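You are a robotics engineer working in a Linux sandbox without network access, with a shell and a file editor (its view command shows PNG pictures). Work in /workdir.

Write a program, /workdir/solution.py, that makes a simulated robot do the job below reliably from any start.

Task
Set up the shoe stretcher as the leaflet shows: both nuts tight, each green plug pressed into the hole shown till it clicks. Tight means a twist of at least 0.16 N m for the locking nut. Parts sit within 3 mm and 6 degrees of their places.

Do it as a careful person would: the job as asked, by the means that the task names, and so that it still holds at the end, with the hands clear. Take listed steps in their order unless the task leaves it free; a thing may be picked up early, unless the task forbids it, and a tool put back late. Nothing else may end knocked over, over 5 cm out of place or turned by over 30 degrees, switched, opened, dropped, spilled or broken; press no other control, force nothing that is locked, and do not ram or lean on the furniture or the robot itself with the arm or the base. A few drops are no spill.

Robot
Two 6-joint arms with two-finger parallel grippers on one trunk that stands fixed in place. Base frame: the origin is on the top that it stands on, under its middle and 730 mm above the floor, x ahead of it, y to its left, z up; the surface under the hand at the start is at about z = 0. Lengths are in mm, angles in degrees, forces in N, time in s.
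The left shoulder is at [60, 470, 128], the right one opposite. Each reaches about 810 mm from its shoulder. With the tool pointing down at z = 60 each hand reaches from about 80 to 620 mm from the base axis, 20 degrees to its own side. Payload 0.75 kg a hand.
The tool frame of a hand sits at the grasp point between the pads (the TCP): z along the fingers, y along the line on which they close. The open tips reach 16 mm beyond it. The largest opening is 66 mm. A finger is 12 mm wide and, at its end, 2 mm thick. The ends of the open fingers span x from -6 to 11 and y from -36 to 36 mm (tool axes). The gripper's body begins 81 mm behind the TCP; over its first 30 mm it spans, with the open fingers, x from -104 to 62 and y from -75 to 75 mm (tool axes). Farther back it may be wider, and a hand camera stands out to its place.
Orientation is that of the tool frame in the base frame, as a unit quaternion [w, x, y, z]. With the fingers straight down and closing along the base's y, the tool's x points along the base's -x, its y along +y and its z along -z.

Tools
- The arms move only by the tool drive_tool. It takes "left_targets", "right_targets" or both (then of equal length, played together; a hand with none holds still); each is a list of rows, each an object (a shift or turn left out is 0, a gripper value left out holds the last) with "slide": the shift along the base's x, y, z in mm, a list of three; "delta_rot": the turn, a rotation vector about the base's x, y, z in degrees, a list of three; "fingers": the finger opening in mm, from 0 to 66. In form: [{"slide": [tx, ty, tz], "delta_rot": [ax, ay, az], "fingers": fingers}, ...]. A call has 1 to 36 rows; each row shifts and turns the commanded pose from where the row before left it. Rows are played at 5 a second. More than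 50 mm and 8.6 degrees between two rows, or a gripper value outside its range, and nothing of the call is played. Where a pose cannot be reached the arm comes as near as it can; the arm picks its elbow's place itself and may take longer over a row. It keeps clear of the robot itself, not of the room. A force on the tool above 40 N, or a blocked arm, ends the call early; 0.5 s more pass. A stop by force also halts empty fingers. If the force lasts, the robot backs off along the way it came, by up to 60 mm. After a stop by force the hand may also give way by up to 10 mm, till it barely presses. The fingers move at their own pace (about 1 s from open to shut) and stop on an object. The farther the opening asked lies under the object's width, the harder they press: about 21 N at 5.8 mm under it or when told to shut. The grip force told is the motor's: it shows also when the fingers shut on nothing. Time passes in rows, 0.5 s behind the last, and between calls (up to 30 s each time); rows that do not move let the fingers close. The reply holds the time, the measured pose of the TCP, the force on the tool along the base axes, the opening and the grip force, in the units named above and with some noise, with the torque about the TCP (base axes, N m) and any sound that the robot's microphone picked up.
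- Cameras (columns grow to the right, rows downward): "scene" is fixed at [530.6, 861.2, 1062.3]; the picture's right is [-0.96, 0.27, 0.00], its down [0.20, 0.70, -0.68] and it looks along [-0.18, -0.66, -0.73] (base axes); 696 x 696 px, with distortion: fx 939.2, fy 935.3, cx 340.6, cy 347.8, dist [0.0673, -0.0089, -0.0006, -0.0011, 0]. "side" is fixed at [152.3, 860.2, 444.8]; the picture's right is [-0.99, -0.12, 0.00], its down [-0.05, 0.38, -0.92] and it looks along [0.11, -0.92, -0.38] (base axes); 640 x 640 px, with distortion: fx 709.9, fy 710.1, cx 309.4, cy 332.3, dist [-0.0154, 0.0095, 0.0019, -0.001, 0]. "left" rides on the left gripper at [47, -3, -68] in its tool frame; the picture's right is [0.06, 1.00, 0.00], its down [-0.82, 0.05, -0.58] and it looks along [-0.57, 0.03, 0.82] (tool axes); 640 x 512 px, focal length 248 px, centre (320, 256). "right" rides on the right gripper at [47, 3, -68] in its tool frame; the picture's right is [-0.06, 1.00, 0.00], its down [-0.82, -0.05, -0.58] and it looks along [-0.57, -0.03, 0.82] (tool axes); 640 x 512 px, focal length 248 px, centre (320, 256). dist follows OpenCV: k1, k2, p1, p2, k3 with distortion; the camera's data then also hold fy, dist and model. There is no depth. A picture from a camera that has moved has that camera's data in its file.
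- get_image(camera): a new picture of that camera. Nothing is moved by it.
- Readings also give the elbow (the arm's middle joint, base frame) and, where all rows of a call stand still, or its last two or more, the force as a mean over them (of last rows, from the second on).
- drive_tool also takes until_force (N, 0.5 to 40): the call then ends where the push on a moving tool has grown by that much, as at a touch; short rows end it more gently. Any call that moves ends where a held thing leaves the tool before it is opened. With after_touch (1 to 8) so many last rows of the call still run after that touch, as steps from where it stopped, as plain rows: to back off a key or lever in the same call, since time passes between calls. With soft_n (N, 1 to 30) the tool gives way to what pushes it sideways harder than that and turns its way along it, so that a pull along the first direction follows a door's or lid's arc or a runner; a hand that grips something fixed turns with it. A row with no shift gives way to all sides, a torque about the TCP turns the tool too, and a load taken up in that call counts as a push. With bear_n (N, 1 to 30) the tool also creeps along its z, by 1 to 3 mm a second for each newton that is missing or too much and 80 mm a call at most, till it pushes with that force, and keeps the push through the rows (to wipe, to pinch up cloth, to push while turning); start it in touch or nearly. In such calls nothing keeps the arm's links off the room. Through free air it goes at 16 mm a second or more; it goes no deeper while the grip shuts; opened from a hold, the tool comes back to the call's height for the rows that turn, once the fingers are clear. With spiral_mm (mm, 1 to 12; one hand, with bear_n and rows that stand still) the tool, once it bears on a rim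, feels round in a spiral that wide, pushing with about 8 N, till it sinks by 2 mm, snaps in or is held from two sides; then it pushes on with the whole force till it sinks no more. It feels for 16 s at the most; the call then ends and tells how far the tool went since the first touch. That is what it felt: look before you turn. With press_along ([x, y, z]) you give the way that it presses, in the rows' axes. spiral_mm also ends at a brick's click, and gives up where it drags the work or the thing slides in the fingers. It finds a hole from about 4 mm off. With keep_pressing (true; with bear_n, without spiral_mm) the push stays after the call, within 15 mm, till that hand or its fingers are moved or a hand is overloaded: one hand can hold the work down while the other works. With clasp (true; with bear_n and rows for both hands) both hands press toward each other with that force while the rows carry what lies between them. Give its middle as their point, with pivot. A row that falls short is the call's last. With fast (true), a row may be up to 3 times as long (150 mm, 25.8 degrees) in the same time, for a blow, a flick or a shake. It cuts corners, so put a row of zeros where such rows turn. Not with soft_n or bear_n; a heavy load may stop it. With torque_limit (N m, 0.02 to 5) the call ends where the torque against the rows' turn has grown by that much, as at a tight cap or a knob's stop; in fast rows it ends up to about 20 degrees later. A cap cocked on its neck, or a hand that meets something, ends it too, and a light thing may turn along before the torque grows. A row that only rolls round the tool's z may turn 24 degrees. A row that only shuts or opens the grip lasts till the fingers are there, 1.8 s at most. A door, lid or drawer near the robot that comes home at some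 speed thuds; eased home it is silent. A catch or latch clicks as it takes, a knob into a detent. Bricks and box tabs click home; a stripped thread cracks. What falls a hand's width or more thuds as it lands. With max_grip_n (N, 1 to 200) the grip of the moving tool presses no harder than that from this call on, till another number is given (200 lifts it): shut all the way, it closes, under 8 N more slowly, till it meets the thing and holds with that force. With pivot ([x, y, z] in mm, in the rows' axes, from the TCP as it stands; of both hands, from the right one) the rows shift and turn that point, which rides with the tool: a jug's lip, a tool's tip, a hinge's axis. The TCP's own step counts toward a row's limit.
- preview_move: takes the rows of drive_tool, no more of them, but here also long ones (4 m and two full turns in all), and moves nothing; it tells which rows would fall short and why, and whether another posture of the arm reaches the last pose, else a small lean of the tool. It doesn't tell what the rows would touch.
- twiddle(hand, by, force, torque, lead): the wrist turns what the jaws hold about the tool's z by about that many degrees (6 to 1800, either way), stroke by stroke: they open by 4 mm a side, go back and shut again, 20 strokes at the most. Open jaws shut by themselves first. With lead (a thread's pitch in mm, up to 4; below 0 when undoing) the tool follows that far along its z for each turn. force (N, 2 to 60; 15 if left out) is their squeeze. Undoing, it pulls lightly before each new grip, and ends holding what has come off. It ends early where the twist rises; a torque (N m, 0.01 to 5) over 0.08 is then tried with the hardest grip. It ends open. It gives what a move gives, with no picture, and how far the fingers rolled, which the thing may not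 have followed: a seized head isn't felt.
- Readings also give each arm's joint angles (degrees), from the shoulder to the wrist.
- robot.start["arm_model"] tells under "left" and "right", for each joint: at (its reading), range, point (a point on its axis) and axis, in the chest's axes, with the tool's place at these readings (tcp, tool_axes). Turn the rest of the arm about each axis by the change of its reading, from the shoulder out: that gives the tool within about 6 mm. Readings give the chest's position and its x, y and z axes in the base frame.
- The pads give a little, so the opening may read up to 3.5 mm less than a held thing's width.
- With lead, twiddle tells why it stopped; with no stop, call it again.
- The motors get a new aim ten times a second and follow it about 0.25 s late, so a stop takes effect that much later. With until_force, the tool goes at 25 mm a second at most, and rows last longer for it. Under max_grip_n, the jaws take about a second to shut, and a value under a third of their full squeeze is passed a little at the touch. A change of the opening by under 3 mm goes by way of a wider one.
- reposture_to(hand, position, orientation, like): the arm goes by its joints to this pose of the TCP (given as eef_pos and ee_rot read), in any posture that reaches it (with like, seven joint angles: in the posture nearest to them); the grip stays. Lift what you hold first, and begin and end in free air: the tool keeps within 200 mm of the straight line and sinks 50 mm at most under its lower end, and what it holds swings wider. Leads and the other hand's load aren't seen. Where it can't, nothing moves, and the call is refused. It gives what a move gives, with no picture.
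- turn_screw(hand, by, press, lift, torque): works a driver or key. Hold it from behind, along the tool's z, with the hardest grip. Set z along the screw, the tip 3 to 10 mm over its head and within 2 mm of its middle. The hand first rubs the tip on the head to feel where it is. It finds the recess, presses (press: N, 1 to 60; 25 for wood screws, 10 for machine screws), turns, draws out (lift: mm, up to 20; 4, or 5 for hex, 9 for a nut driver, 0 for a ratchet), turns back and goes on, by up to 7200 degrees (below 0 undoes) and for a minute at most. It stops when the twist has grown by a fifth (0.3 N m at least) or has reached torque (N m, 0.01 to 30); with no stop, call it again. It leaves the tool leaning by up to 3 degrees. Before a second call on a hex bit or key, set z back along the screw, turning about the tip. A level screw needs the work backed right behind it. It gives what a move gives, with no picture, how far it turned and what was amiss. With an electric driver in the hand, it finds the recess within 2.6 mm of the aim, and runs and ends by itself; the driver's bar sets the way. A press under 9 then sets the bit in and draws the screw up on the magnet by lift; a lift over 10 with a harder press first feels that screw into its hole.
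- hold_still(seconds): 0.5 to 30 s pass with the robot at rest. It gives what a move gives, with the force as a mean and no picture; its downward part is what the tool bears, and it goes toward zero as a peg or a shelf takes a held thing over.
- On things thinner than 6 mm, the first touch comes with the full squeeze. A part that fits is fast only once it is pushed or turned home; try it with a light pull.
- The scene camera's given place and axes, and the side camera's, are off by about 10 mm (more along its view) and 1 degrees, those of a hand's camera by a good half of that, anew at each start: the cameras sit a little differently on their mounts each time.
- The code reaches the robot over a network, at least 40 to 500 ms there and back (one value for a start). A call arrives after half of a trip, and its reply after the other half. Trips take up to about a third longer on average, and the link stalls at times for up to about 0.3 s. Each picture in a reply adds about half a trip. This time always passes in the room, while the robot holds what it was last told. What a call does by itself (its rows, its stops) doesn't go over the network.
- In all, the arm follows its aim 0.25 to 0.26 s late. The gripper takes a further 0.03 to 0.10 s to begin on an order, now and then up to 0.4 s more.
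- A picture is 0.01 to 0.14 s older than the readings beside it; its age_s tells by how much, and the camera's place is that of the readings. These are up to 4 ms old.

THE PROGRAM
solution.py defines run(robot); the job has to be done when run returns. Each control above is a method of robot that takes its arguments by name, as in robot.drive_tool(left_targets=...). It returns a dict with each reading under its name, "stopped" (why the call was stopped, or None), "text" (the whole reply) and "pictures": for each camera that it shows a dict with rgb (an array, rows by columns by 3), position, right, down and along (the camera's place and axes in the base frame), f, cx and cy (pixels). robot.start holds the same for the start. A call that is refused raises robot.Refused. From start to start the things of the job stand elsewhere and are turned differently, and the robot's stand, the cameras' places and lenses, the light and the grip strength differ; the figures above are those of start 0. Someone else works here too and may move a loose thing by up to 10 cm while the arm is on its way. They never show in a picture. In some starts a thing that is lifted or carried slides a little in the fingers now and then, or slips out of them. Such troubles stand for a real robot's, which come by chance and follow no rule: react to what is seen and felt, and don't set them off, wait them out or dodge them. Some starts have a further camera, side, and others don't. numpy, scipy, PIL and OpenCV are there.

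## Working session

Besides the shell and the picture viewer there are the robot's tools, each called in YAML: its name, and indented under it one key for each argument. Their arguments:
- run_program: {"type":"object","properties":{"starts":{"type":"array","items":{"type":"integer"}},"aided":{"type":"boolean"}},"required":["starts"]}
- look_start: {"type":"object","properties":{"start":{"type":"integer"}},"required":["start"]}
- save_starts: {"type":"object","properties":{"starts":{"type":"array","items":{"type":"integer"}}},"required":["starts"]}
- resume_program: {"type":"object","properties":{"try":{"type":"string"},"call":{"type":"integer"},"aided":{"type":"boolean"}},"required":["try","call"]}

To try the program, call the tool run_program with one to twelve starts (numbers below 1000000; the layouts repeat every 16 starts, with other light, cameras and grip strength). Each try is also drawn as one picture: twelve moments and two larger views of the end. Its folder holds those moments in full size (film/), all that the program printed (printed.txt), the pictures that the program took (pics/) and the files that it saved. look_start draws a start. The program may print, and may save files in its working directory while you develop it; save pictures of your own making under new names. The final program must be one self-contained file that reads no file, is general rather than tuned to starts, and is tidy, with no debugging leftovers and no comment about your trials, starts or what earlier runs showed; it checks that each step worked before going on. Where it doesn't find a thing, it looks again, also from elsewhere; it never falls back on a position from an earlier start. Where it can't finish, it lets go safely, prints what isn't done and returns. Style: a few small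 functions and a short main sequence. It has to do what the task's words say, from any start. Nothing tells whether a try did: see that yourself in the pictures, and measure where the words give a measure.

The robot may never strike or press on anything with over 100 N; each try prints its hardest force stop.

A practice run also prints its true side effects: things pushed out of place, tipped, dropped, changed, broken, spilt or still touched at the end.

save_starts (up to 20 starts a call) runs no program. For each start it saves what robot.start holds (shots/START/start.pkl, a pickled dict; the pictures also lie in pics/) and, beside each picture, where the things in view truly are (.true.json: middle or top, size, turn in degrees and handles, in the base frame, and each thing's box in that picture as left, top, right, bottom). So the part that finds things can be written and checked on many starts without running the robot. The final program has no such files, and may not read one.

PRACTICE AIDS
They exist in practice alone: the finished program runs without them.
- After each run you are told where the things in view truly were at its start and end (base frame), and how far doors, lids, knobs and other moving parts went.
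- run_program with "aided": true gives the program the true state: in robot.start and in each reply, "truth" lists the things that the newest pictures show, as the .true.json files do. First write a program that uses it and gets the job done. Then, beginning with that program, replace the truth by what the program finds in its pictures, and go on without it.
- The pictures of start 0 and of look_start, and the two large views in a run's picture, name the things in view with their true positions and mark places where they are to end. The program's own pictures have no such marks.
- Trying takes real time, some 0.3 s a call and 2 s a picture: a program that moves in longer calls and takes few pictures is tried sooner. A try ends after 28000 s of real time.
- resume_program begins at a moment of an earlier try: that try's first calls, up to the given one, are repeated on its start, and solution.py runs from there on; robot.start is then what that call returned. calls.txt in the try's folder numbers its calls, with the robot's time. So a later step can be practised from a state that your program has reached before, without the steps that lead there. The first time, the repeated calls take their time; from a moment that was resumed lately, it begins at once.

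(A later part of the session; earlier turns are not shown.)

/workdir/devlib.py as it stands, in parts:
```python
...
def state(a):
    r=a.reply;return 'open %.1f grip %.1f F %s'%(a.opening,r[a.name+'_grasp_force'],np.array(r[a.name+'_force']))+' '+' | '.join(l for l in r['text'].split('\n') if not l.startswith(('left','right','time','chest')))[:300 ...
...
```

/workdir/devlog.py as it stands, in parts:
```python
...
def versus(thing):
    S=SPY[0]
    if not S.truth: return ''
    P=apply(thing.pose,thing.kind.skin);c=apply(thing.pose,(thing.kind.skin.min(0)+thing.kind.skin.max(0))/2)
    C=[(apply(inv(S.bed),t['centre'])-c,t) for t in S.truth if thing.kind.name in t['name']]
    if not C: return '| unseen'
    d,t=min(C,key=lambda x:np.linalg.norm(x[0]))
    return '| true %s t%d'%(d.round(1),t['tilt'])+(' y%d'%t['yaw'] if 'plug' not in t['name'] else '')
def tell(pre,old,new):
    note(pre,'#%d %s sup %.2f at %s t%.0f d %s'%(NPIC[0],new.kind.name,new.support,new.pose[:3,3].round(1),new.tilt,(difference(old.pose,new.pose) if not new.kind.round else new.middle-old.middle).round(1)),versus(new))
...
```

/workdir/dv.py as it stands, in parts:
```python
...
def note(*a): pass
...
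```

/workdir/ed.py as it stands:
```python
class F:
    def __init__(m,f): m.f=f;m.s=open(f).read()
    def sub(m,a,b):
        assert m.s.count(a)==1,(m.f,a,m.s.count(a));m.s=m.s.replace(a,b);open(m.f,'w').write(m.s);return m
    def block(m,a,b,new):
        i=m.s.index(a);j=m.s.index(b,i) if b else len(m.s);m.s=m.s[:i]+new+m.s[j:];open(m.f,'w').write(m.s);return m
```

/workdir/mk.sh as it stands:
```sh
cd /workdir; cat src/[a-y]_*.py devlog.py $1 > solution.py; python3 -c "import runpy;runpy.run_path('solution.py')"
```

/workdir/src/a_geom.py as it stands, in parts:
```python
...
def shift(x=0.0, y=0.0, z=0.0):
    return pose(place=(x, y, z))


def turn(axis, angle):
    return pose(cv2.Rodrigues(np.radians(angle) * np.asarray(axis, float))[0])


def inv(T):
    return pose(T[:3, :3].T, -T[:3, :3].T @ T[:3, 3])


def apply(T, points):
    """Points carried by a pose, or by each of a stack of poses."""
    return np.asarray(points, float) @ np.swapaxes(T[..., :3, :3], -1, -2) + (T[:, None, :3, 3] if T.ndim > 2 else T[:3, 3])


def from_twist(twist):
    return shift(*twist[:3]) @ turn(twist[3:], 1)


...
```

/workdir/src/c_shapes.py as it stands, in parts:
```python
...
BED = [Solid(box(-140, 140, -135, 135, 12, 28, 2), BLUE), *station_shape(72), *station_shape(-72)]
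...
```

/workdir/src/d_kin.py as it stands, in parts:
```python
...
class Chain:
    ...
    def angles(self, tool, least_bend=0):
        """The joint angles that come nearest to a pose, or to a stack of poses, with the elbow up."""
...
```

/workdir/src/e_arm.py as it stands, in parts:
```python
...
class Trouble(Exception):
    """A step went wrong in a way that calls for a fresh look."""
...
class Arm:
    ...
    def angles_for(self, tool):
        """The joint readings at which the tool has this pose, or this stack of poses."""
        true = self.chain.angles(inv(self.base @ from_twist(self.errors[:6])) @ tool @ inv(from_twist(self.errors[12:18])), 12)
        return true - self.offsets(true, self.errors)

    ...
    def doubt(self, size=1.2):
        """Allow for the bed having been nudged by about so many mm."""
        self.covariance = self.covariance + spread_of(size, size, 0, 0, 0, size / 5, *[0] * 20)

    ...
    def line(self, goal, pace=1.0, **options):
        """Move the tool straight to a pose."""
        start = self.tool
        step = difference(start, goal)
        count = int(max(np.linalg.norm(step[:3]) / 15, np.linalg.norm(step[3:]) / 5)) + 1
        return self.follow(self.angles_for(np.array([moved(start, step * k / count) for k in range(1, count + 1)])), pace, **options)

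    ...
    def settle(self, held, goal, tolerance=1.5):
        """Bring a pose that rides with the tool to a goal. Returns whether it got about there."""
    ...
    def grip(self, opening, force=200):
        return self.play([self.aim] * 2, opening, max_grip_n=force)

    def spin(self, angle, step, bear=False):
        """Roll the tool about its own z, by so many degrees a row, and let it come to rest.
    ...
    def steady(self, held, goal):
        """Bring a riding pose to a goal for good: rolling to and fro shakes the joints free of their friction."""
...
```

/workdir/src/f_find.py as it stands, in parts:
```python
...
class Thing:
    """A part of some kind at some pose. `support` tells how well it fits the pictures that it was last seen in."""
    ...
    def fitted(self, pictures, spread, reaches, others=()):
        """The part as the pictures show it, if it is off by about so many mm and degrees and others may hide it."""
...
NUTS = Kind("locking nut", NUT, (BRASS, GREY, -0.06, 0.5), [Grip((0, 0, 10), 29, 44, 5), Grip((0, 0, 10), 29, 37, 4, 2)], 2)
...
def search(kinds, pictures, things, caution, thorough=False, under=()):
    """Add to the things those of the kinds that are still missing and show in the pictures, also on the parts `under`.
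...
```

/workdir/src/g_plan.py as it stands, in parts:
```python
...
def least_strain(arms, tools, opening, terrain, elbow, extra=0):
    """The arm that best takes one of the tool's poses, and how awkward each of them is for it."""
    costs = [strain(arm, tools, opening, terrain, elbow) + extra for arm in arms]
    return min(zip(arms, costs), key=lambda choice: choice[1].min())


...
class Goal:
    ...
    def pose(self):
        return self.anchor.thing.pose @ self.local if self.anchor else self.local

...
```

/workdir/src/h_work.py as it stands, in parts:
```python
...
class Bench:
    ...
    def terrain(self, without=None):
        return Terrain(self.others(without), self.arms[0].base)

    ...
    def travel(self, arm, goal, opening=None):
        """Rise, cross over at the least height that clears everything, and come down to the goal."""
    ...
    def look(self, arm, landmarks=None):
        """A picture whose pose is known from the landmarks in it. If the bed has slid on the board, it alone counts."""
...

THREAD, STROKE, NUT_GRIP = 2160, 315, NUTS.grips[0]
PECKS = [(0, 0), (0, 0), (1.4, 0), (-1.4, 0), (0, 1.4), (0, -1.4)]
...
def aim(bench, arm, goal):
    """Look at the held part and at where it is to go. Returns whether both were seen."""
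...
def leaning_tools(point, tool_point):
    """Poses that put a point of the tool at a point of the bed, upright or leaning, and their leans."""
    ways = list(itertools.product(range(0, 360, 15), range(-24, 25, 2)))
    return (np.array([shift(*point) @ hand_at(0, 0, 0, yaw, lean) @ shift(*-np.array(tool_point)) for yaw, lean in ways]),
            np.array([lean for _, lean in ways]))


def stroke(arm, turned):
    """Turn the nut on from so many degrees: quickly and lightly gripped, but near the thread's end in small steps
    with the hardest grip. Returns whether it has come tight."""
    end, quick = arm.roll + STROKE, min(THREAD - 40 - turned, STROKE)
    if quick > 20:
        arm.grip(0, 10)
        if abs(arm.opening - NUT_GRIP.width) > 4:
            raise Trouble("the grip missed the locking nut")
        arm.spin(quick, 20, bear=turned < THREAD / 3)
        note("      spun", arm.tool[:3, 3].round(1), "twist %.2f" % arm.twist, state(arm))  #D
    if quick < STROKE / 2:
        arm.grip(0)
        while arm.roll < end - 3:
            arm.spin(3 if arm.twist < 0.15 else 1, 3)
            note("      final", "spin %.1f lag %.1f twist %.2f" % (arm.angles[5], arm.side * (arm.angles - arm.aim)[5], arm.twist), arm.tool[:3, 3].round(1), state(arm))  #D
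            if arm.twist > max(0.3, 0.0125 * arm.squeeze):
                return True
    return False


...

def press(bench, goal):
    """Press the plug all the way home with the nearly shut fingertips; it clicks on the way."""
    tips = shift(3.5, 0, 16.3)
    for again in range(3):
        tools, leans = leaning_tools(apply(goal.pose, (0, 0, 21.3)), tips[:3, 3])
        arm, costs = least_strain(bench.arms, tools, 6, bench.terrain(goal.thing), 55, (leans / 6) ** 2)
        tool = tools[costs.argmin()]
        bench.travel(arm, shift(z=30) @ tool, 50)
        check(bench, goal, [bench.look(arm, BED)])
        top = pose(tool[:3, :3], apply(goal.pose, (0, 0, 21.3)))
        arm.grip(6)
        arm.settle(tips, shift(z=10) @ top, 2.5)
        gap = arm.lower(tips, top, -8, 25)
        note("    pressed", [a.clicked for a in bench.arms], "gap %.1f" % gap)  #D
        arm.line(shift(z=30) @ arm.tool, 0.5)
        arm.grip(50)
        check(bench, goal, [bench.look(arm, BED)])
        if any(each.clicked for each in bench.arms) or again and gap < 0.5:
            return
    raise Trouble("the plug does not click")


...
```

```bash
cd /workdir && cp -r src src_bak11 && cat > /tmp/e7.py <<'EOF'
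from ed import F
f=F('src/h_work.py')
f.sub('THREAD, STROKE, NUT_GRIP = 2160, 315, NUTS.grips[0]','THREAD, NUT_GRIP = 2160, NUTS.grips[0]')
f.block('def stroke(arm, turned):','def press(','''def stroke_length(turned):
    """Until the thread has surely caught, the strokes are short, so that they do not lever the nut off its stud."""
    return 70 if turned < 300 else 315


def stroke(arm, turned):
    """Turn the nut on from so many degrees: quickly and lightly gripped, but near the thread's end in small steps
    with the hardest grip. Returns whether it has come tight."""
    length = stroke_length(turned)
    end, quick = arm.roll + length, min(THREAD - 40 - turned, length)
    if quick > 20:
        arm.grip(0, 10)
        if abs(arm.opening - NUT_GRIP.width) > 4:
            raise Trouble("the grip missed the locking nut")
        arm.spin(quick, min(length / 8, 15), bear=turned < THREAD / 3)
        note("      spun", arm.tool[:3, 3].round(1), "twist %.2f" % arm.twist, state(arm))  #D
    if quick < length / 2:
        arm.grip(0)
        while arm.roll < end - 3:
            arm.spin(3 if arm.twist < 0.15 else 1, 3)
            note("      final", "spin %.1f lag %.1f twist %.2f" % (arm.angles[5], arm.side * (arm.angles - arm.aim)[5], arm.twist), arm.tool[:3, 3].round(1), state(arm))  #D
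            if arm.twist > max(0.3, 0.0125 * arm.squeeze):
                return True
    return False


def tighten(bench, goal):
    """Run the nut down its thread stroke by stroke, until it is tight."""
    tools, leans = leaning_tools(apply(goal.pose, (0, 0, 12)), (0, 0, 12))
    arm, costs = least_strain(bench.arms, shift(z=-6) @ tools, NUT_GRIP.opening, bench.terrain(goal.thing), 30, (leans / 3) ** 2)
    tool = tools[costs.argmin()]
    tool = tool @ turn(Z, arm.side * arm.angles_for(tool)[5])
    note("  tighten", arm.name, "lean", leans[costs.argmin()], arm.angles_for(tool).round())  #D
    for roll in (-160, 0):
        bench.travel(arm, tool @ shift(z=-30) @ turn(Z, roll), NUT_GRIP.opening)
        arm.doubt()
        bench.look(arm, BED)
    axis = inv(from_twist(arm.errors[12:18]))
    arm.settle(axis, tool, 3)
    for _ in range(16):
        arm.spin(arm.side * arm.aim[5] - stroke_length(goal.turned) / 2, 23.5)
        bench.look(arm, BED)
        arm.steady(axis, shift(z=-7 * min(goal.turned / THREAD, 1)) @ tool)
        note("    stroke", round(goal.turned), versus(goal.thing))  #D
        start = arm.roll
        try:
            tight = stroke(arm, goal.turned)
        finally:
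            goal.turned += arm.roll - start
            arm.grip(NUT_GRIP.opening)
        if tight:
            note("    turned", round(goal.turned))  #D
            arm.line(arm.tool @ shift(z=-35))
            nut = Thing(NUTS, shift(z=-5) @ goal.pose).fitted([bench.look(arm, BED)], (0.5, 0.5, 3, 1, 1, 1), (8, 4, 2.5))
            tell("   ", goal.thing, nut)  #D
            if nut.pose[2, 3] < goal.pose[2, 3] - 3.5:
                return
            break
    raise Trouble("the locking nut does not come tight")


''')
EOF
PYTHONPATH=. python3 /tmp/e7.py; cat > exp.py <<'EOF'
CAP=3000
_leaflet=leaflet
def leaflet(): return _leaflet()[:4]
EOF
sh mk.sh exp.py; grep -n -B12 -A22 "held thing left" runs/036_start129/log.txt | grep -v "lower \[" | cut -c1-190 | head -70; grep -n -B4 -A6 "cannot be gripped" runs/036_start129/log.txt | cut -c1-250;  grep -n -B6 -A3 "TROUBLE out of" runs/036_start123/log.txt | cut -c1-250
```

```text
374-      lowered 2.3 open 35.9 grip 25.3 F [1.6 0.5 2. ]
375-    peck (0, 0) gap 2.3 open 35.9 grip 25.3 F [1.6 0.5 2. ]
376-    down [ 0.6  0.3 -0.4  0.1  0.   0.1] open 35.9 grip 25.5 F [5.7 8.9 1. ]
377-    #125 long dark toe block sup 1.01 at [ 10.9 -62.2  40. ] t1 d [ 0.9  0.8  0.   0.6 -0.3  0.4] | true [-0.7 -0.1  0.3] t0 y-90
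378-GOAL long dark toe block t1123
379-CHECK call 673 cpu 68
380-  move t1123 short dark toe block right [ 0.9  0.   0.9 -0.   0. ] [  55. -267.   37.] -> [ 10. -81.  40.] tilt 0
381-    #126 short dark toe block sup 1.04 at [  -4.3 -284.3   11.4] t0 d [ 1.2 -0.5 -0.4  0.1 -0.3  0.1] | true [-0.3  1.4  0.7] t0 y88
382-    #127 short dark toe block sup 1.04 at [  -4.  -284.4   11.2] t0 d [ 0.3 -0.1 -0.2  0.1  0.  -0.1] | true [-0.7  1.6  0.9] t0 y88
383-    at [ 0.6 -0.  -0.1 -0.1 -0.2  0.1]
384-    shut [ 1.   0.1 -0.3 -0.  -0.4 -0.1] open 36.3 grip 25.2 F [2.5 2.3 9.7]
385:   [684 drive_tool t1139] stopped in row 2 (right hand): the held thing left the tool; the commanded pose is now the measured one
386:  TROUBLE stopped in row 2 (right hand): the held thing left the tool; the commanded pose is now the measured one
387-CHECK call 688 cpu 68
388-      look#129 right sup 0.92 n 310 [ 0.   0.2 -0.9 -0.1  0.1  0. ] moving 0.52
389-  survey 0 [('short dark toe block', 52.0, -316.0, 29.0, 89, 0.95)]
390-CHECK call 692 cpu 70
391-    #131 short dark toe block sup 0.89 at [  -5.3 -286.8   11.8] t90 d [ 0.1  0.1  3.6  0.3  1.7 -0.1] | true [0.1 0.5 0.3] t90 y81
392-  move t1165 short dark toe block right [ 21.7   2.6   2.7 -61.3   2. ] [  53. -316.   31.] -> [  -5. -275.   12.] tilt 90
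393-    #132 short dark toe block sup 1.01 at [  -5.2 -286.7   11. ] t90 d [ 0.1  0.1 -0.8  0.4  0.  -0. ] | true [0.  0.6 1.3] t90 y81
394-    #133 short dark toe block sup 1.00 at [  -5.5 -287.1   10.9] t90 d [-0.2 -0.4 -0.1 -0.3  0.6  0.1] | true [0.  0.7 1.8] t90 y81
395-    at [-0.3 -0.1  0.6  0.5  0.   0.1]
396-    shut [ 0.2 -0.6 -0.2  0.5 -0.4  0.2] open 39.1 grip 24.7 F [10.2  2.   0.3]
397-    #134 held sup 0.97 d [-0.2  3.9  0.5 -2.9 -0.5  1.9] off [-1.9  1.9 21.1  1.9  2.9  0.9] | true [0.4 0.8 0.6] t94 y-119
398-    #135 held sup 0.98 d [-0.   0.   0.2 -0.1 -0.3  0. ] off [-0.1  0.5 10.1  0.4 -0.3  0.1] | true [0.4 0.9 1.1] t90 y-120
407-      lowered -0.2 open 39.0 grip 22.6 F [-0.3 -1.2  0.7]
408-    peck (0, 0) gap -0.2 open 39.0 grip 22.6 F [-0.3 -1.2  0.7]
610-    #184 plug sup 0.95 at [168.2 206.8  19.5] t139 d [ 2.8 -1.6 -6. ] | true [-0.  -0.8  0.8] t139
611-      look#185 left sup 0.76 n 175 [ 0.5  0.1  0.2 -0.1 -0.1 -0.2] moving 0.40
612-      sunk 0.90 0.79 [-0.1  0.2 -0.3]
613-    #187 plug sup 0.90 at [167.8 204.7  19.8] t141 d [ 0.6  1.2 -0. ] | true [-0.4 -1.2  0.7] t139
614:  TROUBLE the plug cannot be gripped
615-      look#189 right sup 0.96 n 168 [ 0.3 -0.5 -0.2 -0.   0.1 -0.1] moving 1.22
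616-    #189 long pale toe block sup 1.02 at [10.2 62.8 40. ] t1 d [ 0.1  0.2 -0.7 -0.2  0.1  0.2] | true [ 0.7  0.  -0.1] t0 y-90
617-CHECK call 1084 cpu 93
618-      look#192 left sup 0.76 n 191 [ 0.3  0.  -0.4 -0.1  0.  -0.2] moving 0.59
619-      sunk 0.90 0.79 [ 0.7  1.5 -1.9]
620-    #192 plug sup 0.90 at [167.  202.8  21.2] t142 d [-0.6 -1.   1.4] | true [ 0.3  0.1 -0.7] t139
504-      sunk 1.04 0.92 [-0.   0.2 -0.6]
505-    #96 plug sup 1.04 at [-226.6 -230.7    1.8] t43 d [ 2.7 -1.7 -0.7] | true [ 0.6  0.  -0.8] t46
506-  move t1007 plug right [  1.7   1.    0.7 -15.    0. ] [-219. -236.   12.] -> [-74. -47.  66.] tilt 43
507-    #97 plug sup 1.02 at [-225.7 -230.6    1. ] t42 d [ 0.5 -0.2 -0.7] | true [-0.   0.2 -0. ] t46
508-    #98 plug sup 1.02 at [-225.3 -229.9    0.2] t42 d [-0.   0.2 -0.8] | true [-0.1 -0.2  0.8] t46
509-   [776 drive_tool t1022] right hand out of reach, approached as far as the arm can: row 2 (row 2: the arm would meet the robot's body; short by 7.0 mm and 1.0 degrees)
510:  TROUBLE out of reach
511-      look#99 right sup 0.95 n 131 [-1.6 -0.4  0.9  0.1  0.   0.2] moving 0.45
512-    #100 long dark toe block sup 0.98 at [ 10.7 -62.4  39.9] t1 d [-0.3  0.7 -0.7  1.1  0.1  0.3] | true [-0.6  0.   0.1] t0 y-90
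513-CHECK call 784 cpu 30
```

run_program:
  starts: [129,125,96,124,131,133]
  aided: true

```text
start 129: the program ran to its end; ended at 924 s after 561 calls; force stops 0; side effects: none; picture: runs/037_start129/film.png
truly, at the start (base frame, mm): long pale toe block middle [380.0, 133.0, 38.0], turned -90.0 degrees; short pale toe block middle [390.0, 212.0, 38.0], turned -90.0 degrees; pale heel block middle [412.0, 300.0, 32.0], turned -90.0 degrees; long dark toe block middle [380.0, -243.0, 38.0], turned -90.0 degrees; short dark toe block middle [406.0, -321.0, 38.0], turned 88.0 degrees; dark heel block middle [412.0, -410.0, 32.0], turned -90.0 degrees; bunion plug middle [496.0, 262.0, 23.0], turned -49.0 degrees; bunion plug middle [524.0, 147.0, 12.0], turned -30.0 degrees; locking nut middle [259.0, 131.0, 20.0], turned 84.0 degrees; bunion plug middle [272.0, -235.0, 23.0], turned -123.0 degrees; bunion plug middle [130.0, -284.0, 10.0], turned -90.0 degrees; locking nut middle [279.0, -445.0, 20.0], turned -78.0 degrees; shoe stretcher bed middle [350.0, -55.0, 53.0], turned -90.0 degrees; cream work board middle [350.0, -55.0, 12.0], turned -90.0 degrees; shoe stretcher leaflet middle [630.0, -55.0, 133.0], turned -90.0 degrees
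truly, at the end (base frame, mm): long pale toe block middle [380.0, 133.0, 38.0], turned -90.0 degrees; short pale toe block middle [390.0, 212.0, 38.0], turned -90.0 degrees; pale heel block middle [446.0, 16.0, 60.0], turned -93.0 degrees; long dark toe block middle [379.0, -243.0, 38.0], turned -90.0 degrees; short dark toe block middle [405.0, -322.0, 38.0], turned 88.0 degrees; dark heel block middle [446.0, -127.0, 60.0], turned -90.0 degrees; bunion plug middle [496.0, 262.0, 23.0], turned -49.0 degrees; bunion plug middle [524.0, 147.0, 12.0], turned -30.0 degrees; locking nut middle [444.0, 17.0, 88.0], turned -80.0 degrees; bunion plug middle [271.0, -235.0, 23.0], turned -123.0 degrees; bunion plug middle [130.0, -284.0, 10.0], turned -90.0 degrees; locking nut middle [444.0, -127.0, 88.0], turned 103.0 degrees
The shoe stretcher is set up.

start 125: the program ran to its end; ended at 778 s after 454 calls; force stops 0; side effects: none; picture: runs/037_start125/film.png
truly, at the start (base frame, mm): long pale toe block middle [380.0, 83.0, 38.0], turned -90.0 degrees; short pale toe block middle [390.0, 162.0, 38.0], turned -90.0 degrees; pale heel block middle [412.0, 250.0, 32.0], turned -90.0 degrees; long dark toe block middle [413.0, -290.0, 38.0], turned -96.0 degrees; short dark toe block middle [390.0, -372.0, 38.0], turned -90.0 degrees; dark heel block middle [412.0, -460.0, 32.0], turned -90.0 degrees; bunion plug middle [206.0, 57.0, 23.0], turned 13.0 degrees; bunion plug middle [157.0, 145.0, 11.0], turned -14.0 degrees; locking nut middle [310.0, 250.0, 20.0], turned -90.0 degrees; bunion plug middle [287.0, -538.0, 11.0], turned -40.0 degrees; bunion plug middle [157.0, -183.0, 11.0], turned 23.0 degrees; locking nut middle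 [207.0, -475.0, 20.0], turned 149.0 degrees; shoe stretcher bed middle [350.0, -105.0, 53.0], turned -90.0 degrees; cream work board middle [350.0, -105.0, 12.0], turned -90.0 degrees
truly, at the end (base frame, mm): long pale toe block middle [380.0, 83.0, 38.0], turned -90.0 degrees; short pale toe block middle [390.0, 162.0, 38.0], turned -90.0 degrees; pale heel block middle [447.0, -34.0, 60.0], turned -90.0 degrees; long dark toe block middle [413.0, -290.0, 38.0], turned -96.0 degrees; short dark toe block middle [390.0, -372.0, 38.0], turned -90.0 degrees; dark heel block middle [446.0, -178.0, 60.0], turned -90.0 degrees; bunion plug middle [206.0, 57.0, 23.0], turned 13.0 degrees; bunion plug middle [157.0, 145.0, 11.0], turned -14.0 degrees; locking nut middle [445.0, -34.0, 88.0], turned 98.0 degrees; bunion plug middle [287.0, -538.0, 11.0], turned -40.0 degrees; bunion plug middle [157.0, -183.0, 11.0], turned 23.0 degrees; locking nut middle [444.0, -178.0, 88.0], turned 155.0 degrees; shoe stretcher bed middle [349.0, -106.0, 53.0], turned -90.0 degrees; cream work board middle [350.0, -105.0, 12.0], turned -90.0 degrees
The shoe stretcher is set up.

start 96: the program ran to its end; ended at 894 s after 629 calls; force stops 0; side effects: none; picture: runs/037_start96/film.png
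truly, at the start (base frame, mm): long pale toe block middle [380.0, 133.0, 38.0], turned -90.0 degrees; short pale toe block middle [390.0, 212.0, 38.0], turned -90.0 degrees; pale heel block middle [412.0, 300.0, 32.0], turned -90.0 degrees; long dark toe block middle [139.0, -234.0, 33.0], turned -82.0 degrees; short dark toe block middle [390.0, -322.0, 38.0], turned -90.0 degrees; dark heel block middle [412.0, -410.0, 32.0], turned -90.0 degrees; bunion plug middle [482.0, 210.0, 23.0], turned 95.0 degrees; bunion plug middle [165.0, 186.0, 11.0], turned 116.0 degrees; locking nut middle [180.0, 142.0, 8.0], turned -101.0 degrees; bunion plug middle [491.0, -334.0, 23.0], turned 74.0 degrees; bunion plug middle [415.0, -243.0, 23.0], turned 70.0 degrees; locking nut middle [516.0, -414.0, 14.0], turned 66.0 degrees; shoe stretcher bed middle [350.0, -55.0, 53.0], turned -90.0 degrees; cream work board middle [350.0, -55.0, 12.0], turned -90.0 degrees; shoe stretcher leaflet middle [628.0, -26.0, 133.0], turned -92.0 degrees
truly, at the end (base frame, mm): long pale toe block middle [379.0, 134.0, 38.0], turned -90.0 degrees; short pale toe block middle [389.0, 212.0, 38.0], turned -90.0 degrees; pale heel block middle [445.0, 18.0, 60.0], turned -90.0 degrees; long dark toe block middle [138.0, -233.0, 33.0], turned -81.0 degrees; short dark toe block middle [389.0, -321.0, 38.0], turned -90.0 degrees; dark heel block middle [446.0, -125.0, 60.0], turned -90.0 degrees; bunion plug middle [481.0, 211.0, 23.0], turned 95.0 degrees; locking nut middle [443.0, 18.0, 88.0], turned -72.0 degrees; bunion plug middle [490.0, -333.0, 23.0], turned 74.0 degrees; bunion plug middle [414.0, -242.0, 23.0], turned 71.0 degrees; locking nut middle [444.0, -126.0, 88.0], turned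 -145.0 degrees
The shoe stretcher is set up.

start 124: the program ran to its end; ended at 1046 s after 653 calls; force stops 0; side effects: none; picture: runs/037_start124/film.png
truly, at the start (base frame, mm): long pale toe block middle [380.0, 133.0, 38.0], turned -90.0 degrees; short pale toe block middle [390.0, 212.0, 38.0], turned -90.0 degrees; pale heel block middle [412.0, 300.0, 32.0], turned -90.0 degrees; long dark toe block middle [380.0, -243.0, 38.0], turned -90.0 degrees; short dark toe block middle [501.0, -346.0, 38.0], turned 9.0 degrees; dark heel block middle [412.0, -410.0, 32.0], turned -90.0 degrees; bunion plug middle [245.0, 113.0, 23.0], turned 14.0 degrees; bunion plug middle [164.0, 176.0, 11.0], turned 95.0 degrees; locking nut middle [177.0, 129.0, 14.0], turned 87.0 degrees; bunion plug middle [427.0, -494.0, 11.0], turned -121.0 degrees; bunion plug middle [245.0, -392.0, 23.0], turned 56.0 degrees; locking nut middle [341.0, -443.0, 20.0], turned -118.0 degrees; shoe stretcher bed middle [350.0, -55.0, 53.0], turned -90.0 degrees; cream work board middle [350.0, -55.0, 12.0], turned -90.0 degrees; shoe stretcher leaflet middle [625.0, -49.0, 133.0], turned -90.0 degrees
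truly, at the end (base frame, mm): long pale toe block middle [380.0, 134.0, 38.0], turned -90.0 degrees; short pale toe block middle [390.0, 212.0, 38.0], turned -90.0 degrees; pale heel block middle [447.0, 17.0, 60.0], turned -90.0 degrees; long dark toe block middle [380.0, -243.0, 38.0], turned -90.0 degrees; short dark toe block middle [501.0, -346.0, 38.0], turned 9.0 degrees; dark heel block middle [446.0, -127.0, 60.0], turned -90.0 degrees; bunion plug middle [245.0, 113.0, 23.0], turned 14.0 degrees; bunion plug middle [164.0, 176.0, 11.0], turned 95.0 degrees; locking nut middle [445.0, 18.0, 88.0], turned -85.0 degrees; bunion plug middle [427.0, -494.0, 11.0], turned -121.0 degrees; bunion plug middle [245.0, -392.0, 23.0], turned 56.0 degrees; locking nut middle [445.0, -126.0, 88.0], turned 155.0 degrees
The shoe stretcher is set up.

start 131: the program ran to its end; ended at 1063 s after 550 calls; force stops 0; side effects: none; picture: runs/037_start131/film.png
truly, at the start (base frame, mm): long pale toe block middle [381.0, 134.0, 38.0], turned -90.0 degrees; short pale toe block middle [153.0, 129.0, 33.0], turned -88.0 degrees; pale heel block middle [412.0, 301.0, 32.0], turned -90.0 degrees; long dark toe block middle [424.0, -247.0, 38.0], turned -114.0 degrees; short dark toe block middle [160.0, -310.0, 26.0], turned 176.0 degrees; dark heel block middle [414.0, -406.0, 32.0], turned -90.0 degrees; bunion plug middle [257.0, 155.0, 23.0], turned -118.0 degrees; bunion plug middle [503.0, 290.0, 23.0], turned 88.0 degrees; locking nut middle [310.0, 301.0, 20.0], turned -90.0 degrees; bunion plug middle [460.0, -542.0, 10.0], turned 11.0 degrees; bunion plug middle [376.0, -316.0, 23.0], turned -167.0 degrees; locking nut middle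 [297.0, -382.0, 20.0], turned -147.0 degrees; shoe stretcher bed middle [351.0, -54.0, 53.0], turned -90.0 degrees; cream work board middle [351.0, -54.0, 12.0], turned -90.0 degrees; shoe stretcher leaflet middle [619.0, -44.0, 133.0], turned -90.0 degrees
truly, at the end (base frame, mm): long pale toe block middle [380.0, 134.0, 38.0], turned -90.0 degrees; short pale toe block middle [152.0, 129.0, 33.0], turned -88.0 degrees; pale heel block middle [447.0, 19.0, 60.0], turned -90.0 degrees; long dark toe block middle [424.0, -246.0, 38.0], turned -114.0 degrees; short dark toe block middle [160.0, -310.0, 26.0], turned 176.0 degrees; dark heel block middle [448.0, -125.0, 60.0], turned -90.0 degrees; bunion plug middle [503.0, 290.0, 23.0], turned 88.0 degrees; locking nut middle [445.0, 19.0, 88.0], turned 156.0 degrees; bunion plug middle [460.0, -542.0, 10.0], turned 11.0 degrees; bunion plug middle [376.0, -316.0, 23.0], turned -167.0 degrees; locking nut middle [445.0, -125.0, 88.0], turned -84.0 degrees
The shoe stretcher is set up.

start 133: the program ran to its end; ended at 923 s after 589 calls; force stops 0; side effects: none; picture: runs/037_start133/film.png
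truly, at the start (base frame, mm): long pale toe block middle [380.0, 133.0, 38.0], turned -90.0 degrees; short pale toe block middle [390.0, 212.0, 38.0], turned -90.0 degrees; pale heel block middle [412.0, 300.0, 32.0], turned -90.0 degrees; long dark toe block middle [380.0, -243.0, 38.0], turned -90.0 degrees; short dark toe block middle [390.0, -322.0, 38.0], turned -90.0 degrees; dark heel block middle [412.0, -410.0, 32.0], turned -90.0 degrees; bunion plug middle [156.0, 190.0, 11.0], turned -156.0 degrees; bunion plug middle [474.0, 348.0, 27.0], turned 129.0 degrees; locking nut middle [226.0, 136.0, 20.0], turned -28.0 degrees; bunion plug middle [429.0, -527.0, 11.0], turned -52.0 degrees; bunion plug middle [152.0, -214.0, 11.0], turned 166.0 degrees; locking nut middle [184.0, -335.0, 12.0], turned -142.0 degrees; shoe stretcher bed middle [350.0, -55.0, 53.0], turned -90.0 degrees; cream work board middle [350.0, -55.0, 12.0], turned -90.0 degrees; shoe stretcher leaflet middle [634.0, -46.0, 133.0], turned -92.0 degrees
truly, at the end (base frame, mm): long pale toe block middle [380.0, 134.0, 38.0], turned -90.0 degrees; short pale toe block middle [390.0, 212.0, 38.0], turned -90.0 degrees; pale heel block middle [447.0, 18.0, 60.0], turned -92.0 degrees; long dark toe block middle [380.0, -243.0, 38.0], turned -90.0 degrees; short dark toe block middle [390.0, -321.0, 38.0], turned -90.0 degrees; dark heel block middle [447.0, -126.0, 60.0], turned -90.0 degrees; bunion plug middle [156.0, 190.0, 11.0], turned -156.0 degrees; bunion plug middle [474.0, 316.0, 23.0], turned -124.0 degrees; locking nut middle [444.0, 18.0, 88.0], turned 157.0 degrees; bunion plug middle [429.0, -527.0, 11.0], turned -52.0 degrees; bunion plug middle [152.0, -214.0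, 11.0], turned 166.0 degrees; locking nut middle [444.0, -126.0, 88.0], turned -25.0 degrees
The shoe stretcher is set up.
```

```bash
cd /workdir && cat > t88.py <<'EOF'
import glob,re,sys
for f in sorted(glob.glob(f'runs/{sys.argv[1]}_*/log.txt')):
    o=''
    for l in open(f):
        if 'tighten' in l: o=f[9:17]+' '+' '.join(l.split()[1:4])+': '
        if 'TROUBLE' in l: print(o,l.strip()[:100]);o=''
        m=re.search(r'stroke (\d+) \| true \[(.*)\] t(\d+) y(\S+)',l)
        if m and int(m[1])<1000: o+='%s z%.0f t%s y%s'%(m[1],float(m[2].split()[2]),m[3],m[4])
        m=re.search(r'spun \[(.*?)\]',l)
        if m and not o.endswith('| '): o+=' h%.0f | '%float(m[1].split()[2])
        if '  turned' in l: print(o,l.strip());o=''
EOF
python3 t88.py 037
```

```text
 TROUBLE the dark heel block is not where it was
start124 right lean 0: 0 z-1 t0 y-158 h110 | 69 z-2 t0 y130 h111 | 139 z-2 t0 y64 h110 | 208 z-2 t0 y-8 h111 | 277 z-2 t0 y-75 h111 | 347 z-2 t0 y-145 h111 | 661 z-4 t0 y-88 h110 | 975 z-5 t0 y-42 h109 |  turned 2238
start124 left lean 8: 0 z1 t0 y-52 h110 | 69 z1 t0 y-106 h108 | 139 z0 t0 y-171 h107 | 207 z0 t0 y120 h110 | 277 z0 t0 y56 h113 | 346 z0 t0 y-15 h108 | 660 z-1 t0 y41 h107 | 975 z-3 t0 y86 h111 |  turned 2245
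start125 right lean 0: 0 z-1 t0 y156 h110 | 69 z-2 t0 y87 h110 | 139 z-2 t0 y18 h110 | 208 z-2 t0 y-51 h110 | 278 z-2 t0 y-118 h110 | 347 z-2 t0 y172 h109 | 661 z-4 t0 y-143 h109 | 976 z-5 t0 y-98 h109 |  turned 2180
start125 right lean 8: 0 z2 t0 y102 h111 | 69 z1 t0 y34 h111 | 139 z1 t0 y-32 h110 | 208 z1 t0 y-101 h110 | 277 z1 t0 y-169 h109 | 347 z1 t0 y124 h109 | 661 z-1 t0 y180 h108 | 975 z-2 t0 y-135 h112 |  turned 2201
 TROUBLE stopped in row 4 (right hand): the held thing left the tool; the commanded pose is now the m
start129 right lean 0: 0 z-1 t0 y-165 h110 | 69 z-2 t0 y124 h109 | 138 z-2 t0 y55 h109 | 208 z-2 t0 y-15 h109 | 277 z-2 t0 y-84 h110 | 346 z-2 t0 y-152 h108 | 661 z-4 t0 y-92 h107 | 975 z-5 t0 y-46 h107 |  turned 2284
start129 left lean 8: 0 z1 t0 y-51 h110 | 69 z1 t0 y-109 h106 | 138 z0 t0 y-170 h109 | 208 z0 t0 y117 h104 | 277 z0 t0 y54 h107 | 346 z0 t0 y-18 h106 | 660 z-1 t0 y37 h105 | 974 z-3 t0 y82 h106 |  turned 2212
start131 right lean 0: 0 z1 t0 y-84 h111 | 70 z-0 t0 y-153 h110 | 139 z-0 t0 y138 h111 | 209 z-0 t0 y72 h111 | 278 z-0 t0 y3 h110 | 347 z-0 t0 y-62 h110 | 662 z-2 t0 y-16 h109 | 977 z-3 t0 y43 h108 |  turned 2202
 TROUBLE the locking nut does not go in
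start131 left lean 8: 0 z0 t0 y-159 h108 | 69 z-1 t0 y125 h111 | 139 z-1 t0 y65 h108 | 209 z-1 t0 y-7 h111 | 278 z-1 t0 y-61 h108 | 347 z-1 t0 y-128 h109 | 662 z-3 t0 y-94 h110 | 976 z-4 t0 y-49 h108 |  turned 2230
start133 right lean 0: 0 z-2 t0 y29 h112 | 69 z-2 t0 y-40 h111 | 139 z-2 t0 y-109 h110 | 208 z-2 t0 y-179 h111 | 277 z-2 t0 y112 h111 | 346 z-2 t0 y42 h110 | 661 z-4 t0 y87 h109 | 975 z-6 t0 y132 h107 |  turned 2226
start133 left lean 8: 0 z-0 t0 y173 h111 | 70 z-1 t0 y110 h108 | 139 z-1 t0 y37 h109 | 208 z-1 t0 y-24 h109 | 277 z-1 t0 y-97 h108 | 347 z-1 t0 y-149 h106 | 661 z-2 t0 y-92 h105 | 976 z-4 t0 y-47 h108 |  turned 2276
start96/ right lean 0: 0 z-1 t0 y-142 h110 | 70 z-2 t0 y149 h110 | 139 z-2 t0 y79 h110 | 209 z-2 t0 y9 h110 | 279 z-2 t0 y-60 h110 | 348 z-2 t0 y-129 h108 | 662 z-4 t0 y-86 h106 | 977 z-5 t0 y-41 h107 |  turned 2172
start96/ left lean 8: 0 z0 t0 y40 h113 | 69 z0 t0 y-19 h110 | 138 z-1 t0 y-86 h110 | 207 z-1 t0 y-154 h108 | 277 z-1 t0 y142 h109 | 346 z-1 t0 y71 h104 | 660 z-2 t0 y129 h102 | 975 z-4 t0 y173 h103 |  turned 2319
```

```bash
cd /workdir; grep -n -B42 -A12 "does not go in" runs/037_start131/log.txt | grep -v "lower \[" | cut -c1-190; sed -n 600,650p runs/036_start129/log.txt | grep -v "lower \[" | cut -c1-170
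```

```text
137-      final spin -124.6 lag 0.1 twist 0.01 [ 95.  -71.2 105. ] open 28.5 grip 33.1 F [ 3.4  1.5 -0.7]
138-      final spin -121.6 lag 0.1 twist 0.04 [ 95.  -71.3 105. ] open 28.5 grip 33.4 F [ 2.5  1.9 -0.5]
139-      final spin -118.8 lag 0.3 twist 0.04 [ 94.9 -71.4 105. ] open 28.5 grip 33.0 F [ 2.3  1.8 -0.3]
140-      final spin -115.7 lag 0.2 twist 0.03 [ 95.1 -71.4 105. ] open 28.5 grip 33.0 F [-4.4 -2.8 -0.1]
141-      final spin -112.6 lag 0.1 twist 0.03 [ 95.  -71.4 104.9] open 28.5 grip 33.1 F [-1.8 -1.7  0.1]
142-      final spin -109.7 lag 0.2 twist 0.04 [ 95.1 -71.4 105. ] open 28.5 grip 33.0 F [-4.5 -4.4  0.3]
143-      final spin -106.7 lag 0.2 twist 0.08 [ 95.1 -71.4 104.9] open 28.5 grip 32.9 F [-4.6 -3.5 -0.6]
144-      final spin -103.7 lag 0.2 twist 0.08 [ 95.1 -71.4 104.9] open 28.5 grip 32.3 F [-1.9 -1.5  1.1]
145-      final spin -100.6 lag 0.1 twist 0.04 [ 95.1 -71.5 104.9] open 28.5 grip 33.5 F [-4.3 -4.4  1. ]
146-      final spin -97.7 lag 0.2 twist 0.02 [ 95.1 -71.5 104.9] open 28.5 grip 33.2 F [-4.2 -4.5 -0.2]
147-      final spin -94.5 lag -0.0 twist 0.04 [ 95.2 -71.5 104.9] open 28.5 grip 33.0 F [ 1.1  1.4 -0.7]
148-      final spin -92.8 lag 1.3 twist 0.26 [ 95.1 -71.5 104.9] open 28.5 grip 32.8 F [2.9 1.7 0.3]
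149-      final spin -91.7 lag 1.2 twist 0.23 [ 95.  -71.3 104.9] open 28.5 grip 32.7 F [2.8 2.7 1.2]
150-      final spin -90.5 lag 1.0 twist 0.17 [ 94.8 -71.1 104.9] open 28.5 grip 33.2 F [3.4 2.9 0. ]
151-      final spin -88.3 lag -0.2 twist 0.01 [ 94.9 -71.6 104.9] open 28.1 grip 33.5 F [2.1 1.3 0. ]
152-      final spin -86.0 lag 0.5 twist 0.19 [ 95.1 -71.8 104.9] open 27.5 grip 32.6 F [ 2.3  1.8 -0.7]
153-      final spin -85.5 lag 1.0 twist 0.16 [ 95.  -71.7 105. ] open 27.4 grip 32.8 F [-4.2 -3.4  0.6]
154-      final spin -84.0 lag 0.5 twist 0.13 [ 94.8 -71.4 105. ] open 27.2 grip 32.9 F [-2.3 -2.9  0.6]
155-      final spin -81.2 lag 0.7 twist 0.11 [ 95.3 -71.9 104.7] open 27.1 grip 33.5 F [3.1 0.5 0.9]
156-      final spin -78.9 lag 1.4 twist 0.23 [ 95.2 -71.6 104.7] open 27.0 grip 33.2 F [ 2.7  1.4 -0.7]
157-      final spin -78.1 lag 1.6 twist 0.31 [ 95.2 -71.6 104.8] open 26.4 grip 33.2 F [-2.9 -4.   0.6]
158-      final spin -77.0 lag 1.5 twist 0.32 [ 95.2 -71.5 104.8] open 26.4 grip 33.0 F [ 3.1  1.5 -0.2]
159-      final spin -76.5 lag 2.0 twist 0.34 [ 95.2 -71.5 104.8] open 26.4 grip 32.8 F [3.7 2.6 0.3]
160-      final spin -75.7 lag 2.2 twist 0.34 [ 95.1 -71.6 104.9] open 26.4 grip 33.2 F [ 3.5  2.6 -0.1]
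161-      final spin -75.0 lag 2.5 twist 0.45 [ 95.1 -71.5 104.9] open 26.4 grip 32.8 F [-3.6 -4.1  0.1]
162-    turned 2202
163-      look#49 right sup 0.76 n 324 [ 0.   0.4  0.6  0.  -0.1  0. ] moving 0.35
164-    #49 locking nut sup 0.69 at [ 94.9 -71.9  80.8] t0 d [-0.3 -0.7 -6.5] | true [ 0.1  0.9 -0.8] t0 y-84
165-GOAL locking nut t594
166-CHECK call 316 cpu 15
167-      sunk 0.79 0.71 [ 0.1 -0.1  0.2]
168-    #52 locking nut sup 0.79 at [-40.6 354.7  11.3] t0 d [-0.1  0.2 -2. ] | true [-0.4  0.3  0.7] t0 y-90
169-  move t623 locking nut left [ 2.4  0.8  1.6 15.   0. ] [-41. 355.  22.] -> [95. 72. 87.] tilt 0
170-    #53 locking nut sup 0.74 at [-40.3 355.   11.2] t0 d [ 0.3  0.3 -0.1] | true [-0.7  0.   0.8] t0 y-90
171-    #54 locking nut sup 0.55 at [-39.8 354.8  11. ] t1 d [ 0.4 -0.1 -0.2] | true [-1.2  0.1  1. ] t0 y-90
172-    at [-0.  -0.2 -0.6 -0.5  0.1  0. ]
173-    shut [-1.5  0.5 -0.6 -0.1  0.6 -0. ] open 28.1 grip 33.1 F [-3.2  1.2  1. ]
174-    #55 held sup 0.47 d [-0.  -0.   0.1  0.1  0.4  0.1] off [-0.9 -0.5 30.1 -0.1 -0.4 -0.2] | true [-0.1 -0.5 -0.1] t1 y88
175-    #56 held sup 0.48 d [-0.2 -0.1  0.2 -0.3  1.   0. ] off [ 0.2  0.1 17.2 -1.1 -0.2 -0.1] | true [-0.1 -0.2  0.8] t1 y88
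176-      look#57 left sup 0.92 n 348 [ 0.2 -0.   0.2  0.  -0.  -0. ] moving 0.31
177-    #57 held sup 0.47 d [ 0.   0.2 -0.8  0.2 -2.3  0.5] off [-0.9  1.1 21.1  1.3  2.5 -0.4] | true [-0.5  0.  -0.1] t0 y88
178-    #58 held sup 0.47 d [-0.3 -0.1  0.3 -0.4  0.4 -0.2] off [ 0.8  0.8 16.9 -0.6 -0.5 -0.2] | true [0.2 0.2 0.1] t1 y88
179:  TROUBLE the locking nut does not go in
180-    #59 held sup 0.55 d [-0.2  0.2  0.4  0.3  0.5  0.1] off [-0.8  0.6 24.  -0.1  0.2 -0. ] | true [-1.3  0.4  1. ] t0 y-92
181-    #60 held sup 0.59 d [ 0.  -0.   0.2  0.1  0.1  0.1] off [ 0.3 -0.2  9.2 -0.1  0.4 -0.1] | true [-1.4  0.2  1.8] t0 y-92
187-      lowered -0.5 open 26.7 grip 32.9 F [-0.8  0.7  1.2]
188-    peck (0, 0) gap -0.5 open 26.7 grip 32.9 F [-0.8  0.7  1.2]
189-    #61 locking nut sup 0.75 at [  0.1 316.1   8.7] t0 d [ 0.   0.2 -3.3] | true [-1.  -0.2  3.3] t0 y-96
190-CHECK call 377 cpu 20
191-      sunk 0.79 0.73 [0.7 0.3 0.6]
      lowered -0.7 open 6.4 grip 0.3 F [-4.6 11.2 25.7]
    pressed [True, False] gap -0.7
    #181 short pale toe block sup 1.00 at [10.2 81.2 41.1] t0 d [ 0.2 -0.   1.1  0.3 -0.1  0.1] | true [ 0.9 -0.7 -1. ] t0 y-90
    #181 plug sup 1.03 at [-74.9  96.9  64. ] t0 d [-0.1  0.8 -2.6] | true [ 0.9  0.1 -1.9] t1
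    plug at [ 0.   0.4 -0.1]
GOAL plug t1644
CHECK call 1056 cpu 88
      look#184 left sup 0.72 n 151 [-0.2 -0.2 -0.6 -0.2  0.1 -0. ] moving 0.98
      sunk 0.95 0.72 [0.1 0.5 0. ]
    #184 plug sup 0.95 at [168.2 206.8  19.5] t139 d [ 2.8 -1.6 -6. ] | true [-0.  -0.8  0.8] t139
      look#185 left sup 0.76 n 175 [ 0.5  0.1  0.2 -0.1 -0.1 -0.2] moving 0.40
      sunk 0.90 0.79 [-0.1  0.2 -0.3]
    #187 plug sup 0.90 at [167.8 204.7  19.8] t141 d [ 0.6  1.2 -0. ] | true [-0.4 -1.2  0.7] t139
  TROUBLE the plug cannot be gripped
      look#189 right sup 0.96 n 168 [ 0.3 -0.5 -0.2 -0.   0.1 -0.1] moving 1.22
    #189 long pale toe block sup 1.02 at [10.2 62.8 40. ] t1 d [ 0.1  0.2 -0.7 -0.2  0.1  0.2] | true [ 0.7  0.  -0.1] t0 y-90
CHECK call 1084 cpu 93
      look#192 left sup 0.76 n 191 [ 0.3  0.  -0.4 -0.1  0.  -0.2] moving 0.59
      sunk 0.90 0.79 [ 0.7  1.5 -1.9]
    #192 plug sup 0.90 at [167.  202.8  21.2] t142 d [-0.6 -1.   1.4] | true [ 0.3  0.1 -0.7] t139
  move t1728 plug left [  36.3    1.7    0.6 -165.     0. ] [176. 202.  10.] -> [  0. 316.  34.] tilt 142
    #193 plug sup 0.89 at [165.9 205.6  21.8] t142 d [-1.1  2.7  0.5] | true [ 1.4 -2.6 -1.3] t139
    #194 plug sup 0.90 at [166.1 206.   20.7] t139 d [ 0.7  0.1 -0.7] | true [ 0.8 -2.8 -0.5] t139
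    at [-0.6 -0.1 -1.7 -0.2 -0.1 -0.3]
    shut [-1.3 -0.7 -2.2 -0.2  0.2 -0.3] open 18.7 grip 25.4 F [-0.6 -0.1  1.1]
    #195 held sup 0.81 d [-0.9  0.2  0.6  0.5  2.4  0.1] off [ 2.8 -2.3 23.   0.9  2.1 -0.2] | true [-0.4 -0.9  1.1] t179
    #196 held sup 0.81 d [-0.1 -0.   0.1  0.2  0.6  0. ] off [-0.  -0.5  7.3 -0.1  0.5  0. ] | true [ 0.1 -0.5  0.8] t179
      lowered -0.5 open 18.7 grip 24.7 F [-3.1  2.5  2.1]
    peck (0, 0) gap -0.5 open 18.7 grip 24.7 F [-3.1  2.5  2.1]
    #197 plug sup 0.87 at [ -0.3 316.7  32.3] t178 d [ 0.2  0.4 -1.5] | true [-0.1 -0.5  1.6] t180
CHECK call 1127 cpu 98
      look#198 left sup 0.86 n 232 [ 0.3 -1.   0.2  0.3 -0.  -0.2] moving 0.35
      sunk 0.93 0.89 [ 0.   0.3 -0.5]
    #200 plug sup 0.93 at [  0.1 315.9  32.4] t180 d [-0.1 -0.5  0.2] | true [-0.1  0.1  1.5] t180
  move t1795 plug left [  27.8    4.3    3.2 -135.     0. ] [  0. 316.  18.] -> [-14. 246.  22.] tilt 180
    #201 plug sup 0.84 at [  0.4 316.3  32.4] t179 d [ 0.2  0.1 -0.1] | true [-0.3 -0.1  1.5] t180
    #202 plug sup 0.85 at [ -0.  316.5  32.7] t179 d [-0.4  0.2  0.3] | true [ 0.  -0.2  1.2] t180
    at [ 0.4 -0.5  1.8 -0.7  0.2  0.1]
    shut [-0.  -1.5  2.3 -1.1  0.2 -0.1] open 18.7 grip 24.3 F [-3.3  0.4  1.4]
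    #203 held sup 0.84 d [ 0.8  0.  -0.   0.1 -2.2  0.1] off [-2.   3.4 20.3 -0.4 -2.2  0.3] | true [-0.6 -3.5  0.4] t89
    #204 held sup 0.82 d [ 0.1 -0.   0.  -0.1 -0.2 -0.1] off [-0.2 -0.   8.4 -0.2 -0.3 -0.2] | true [-0.4 -2.9  0.6] t91
```

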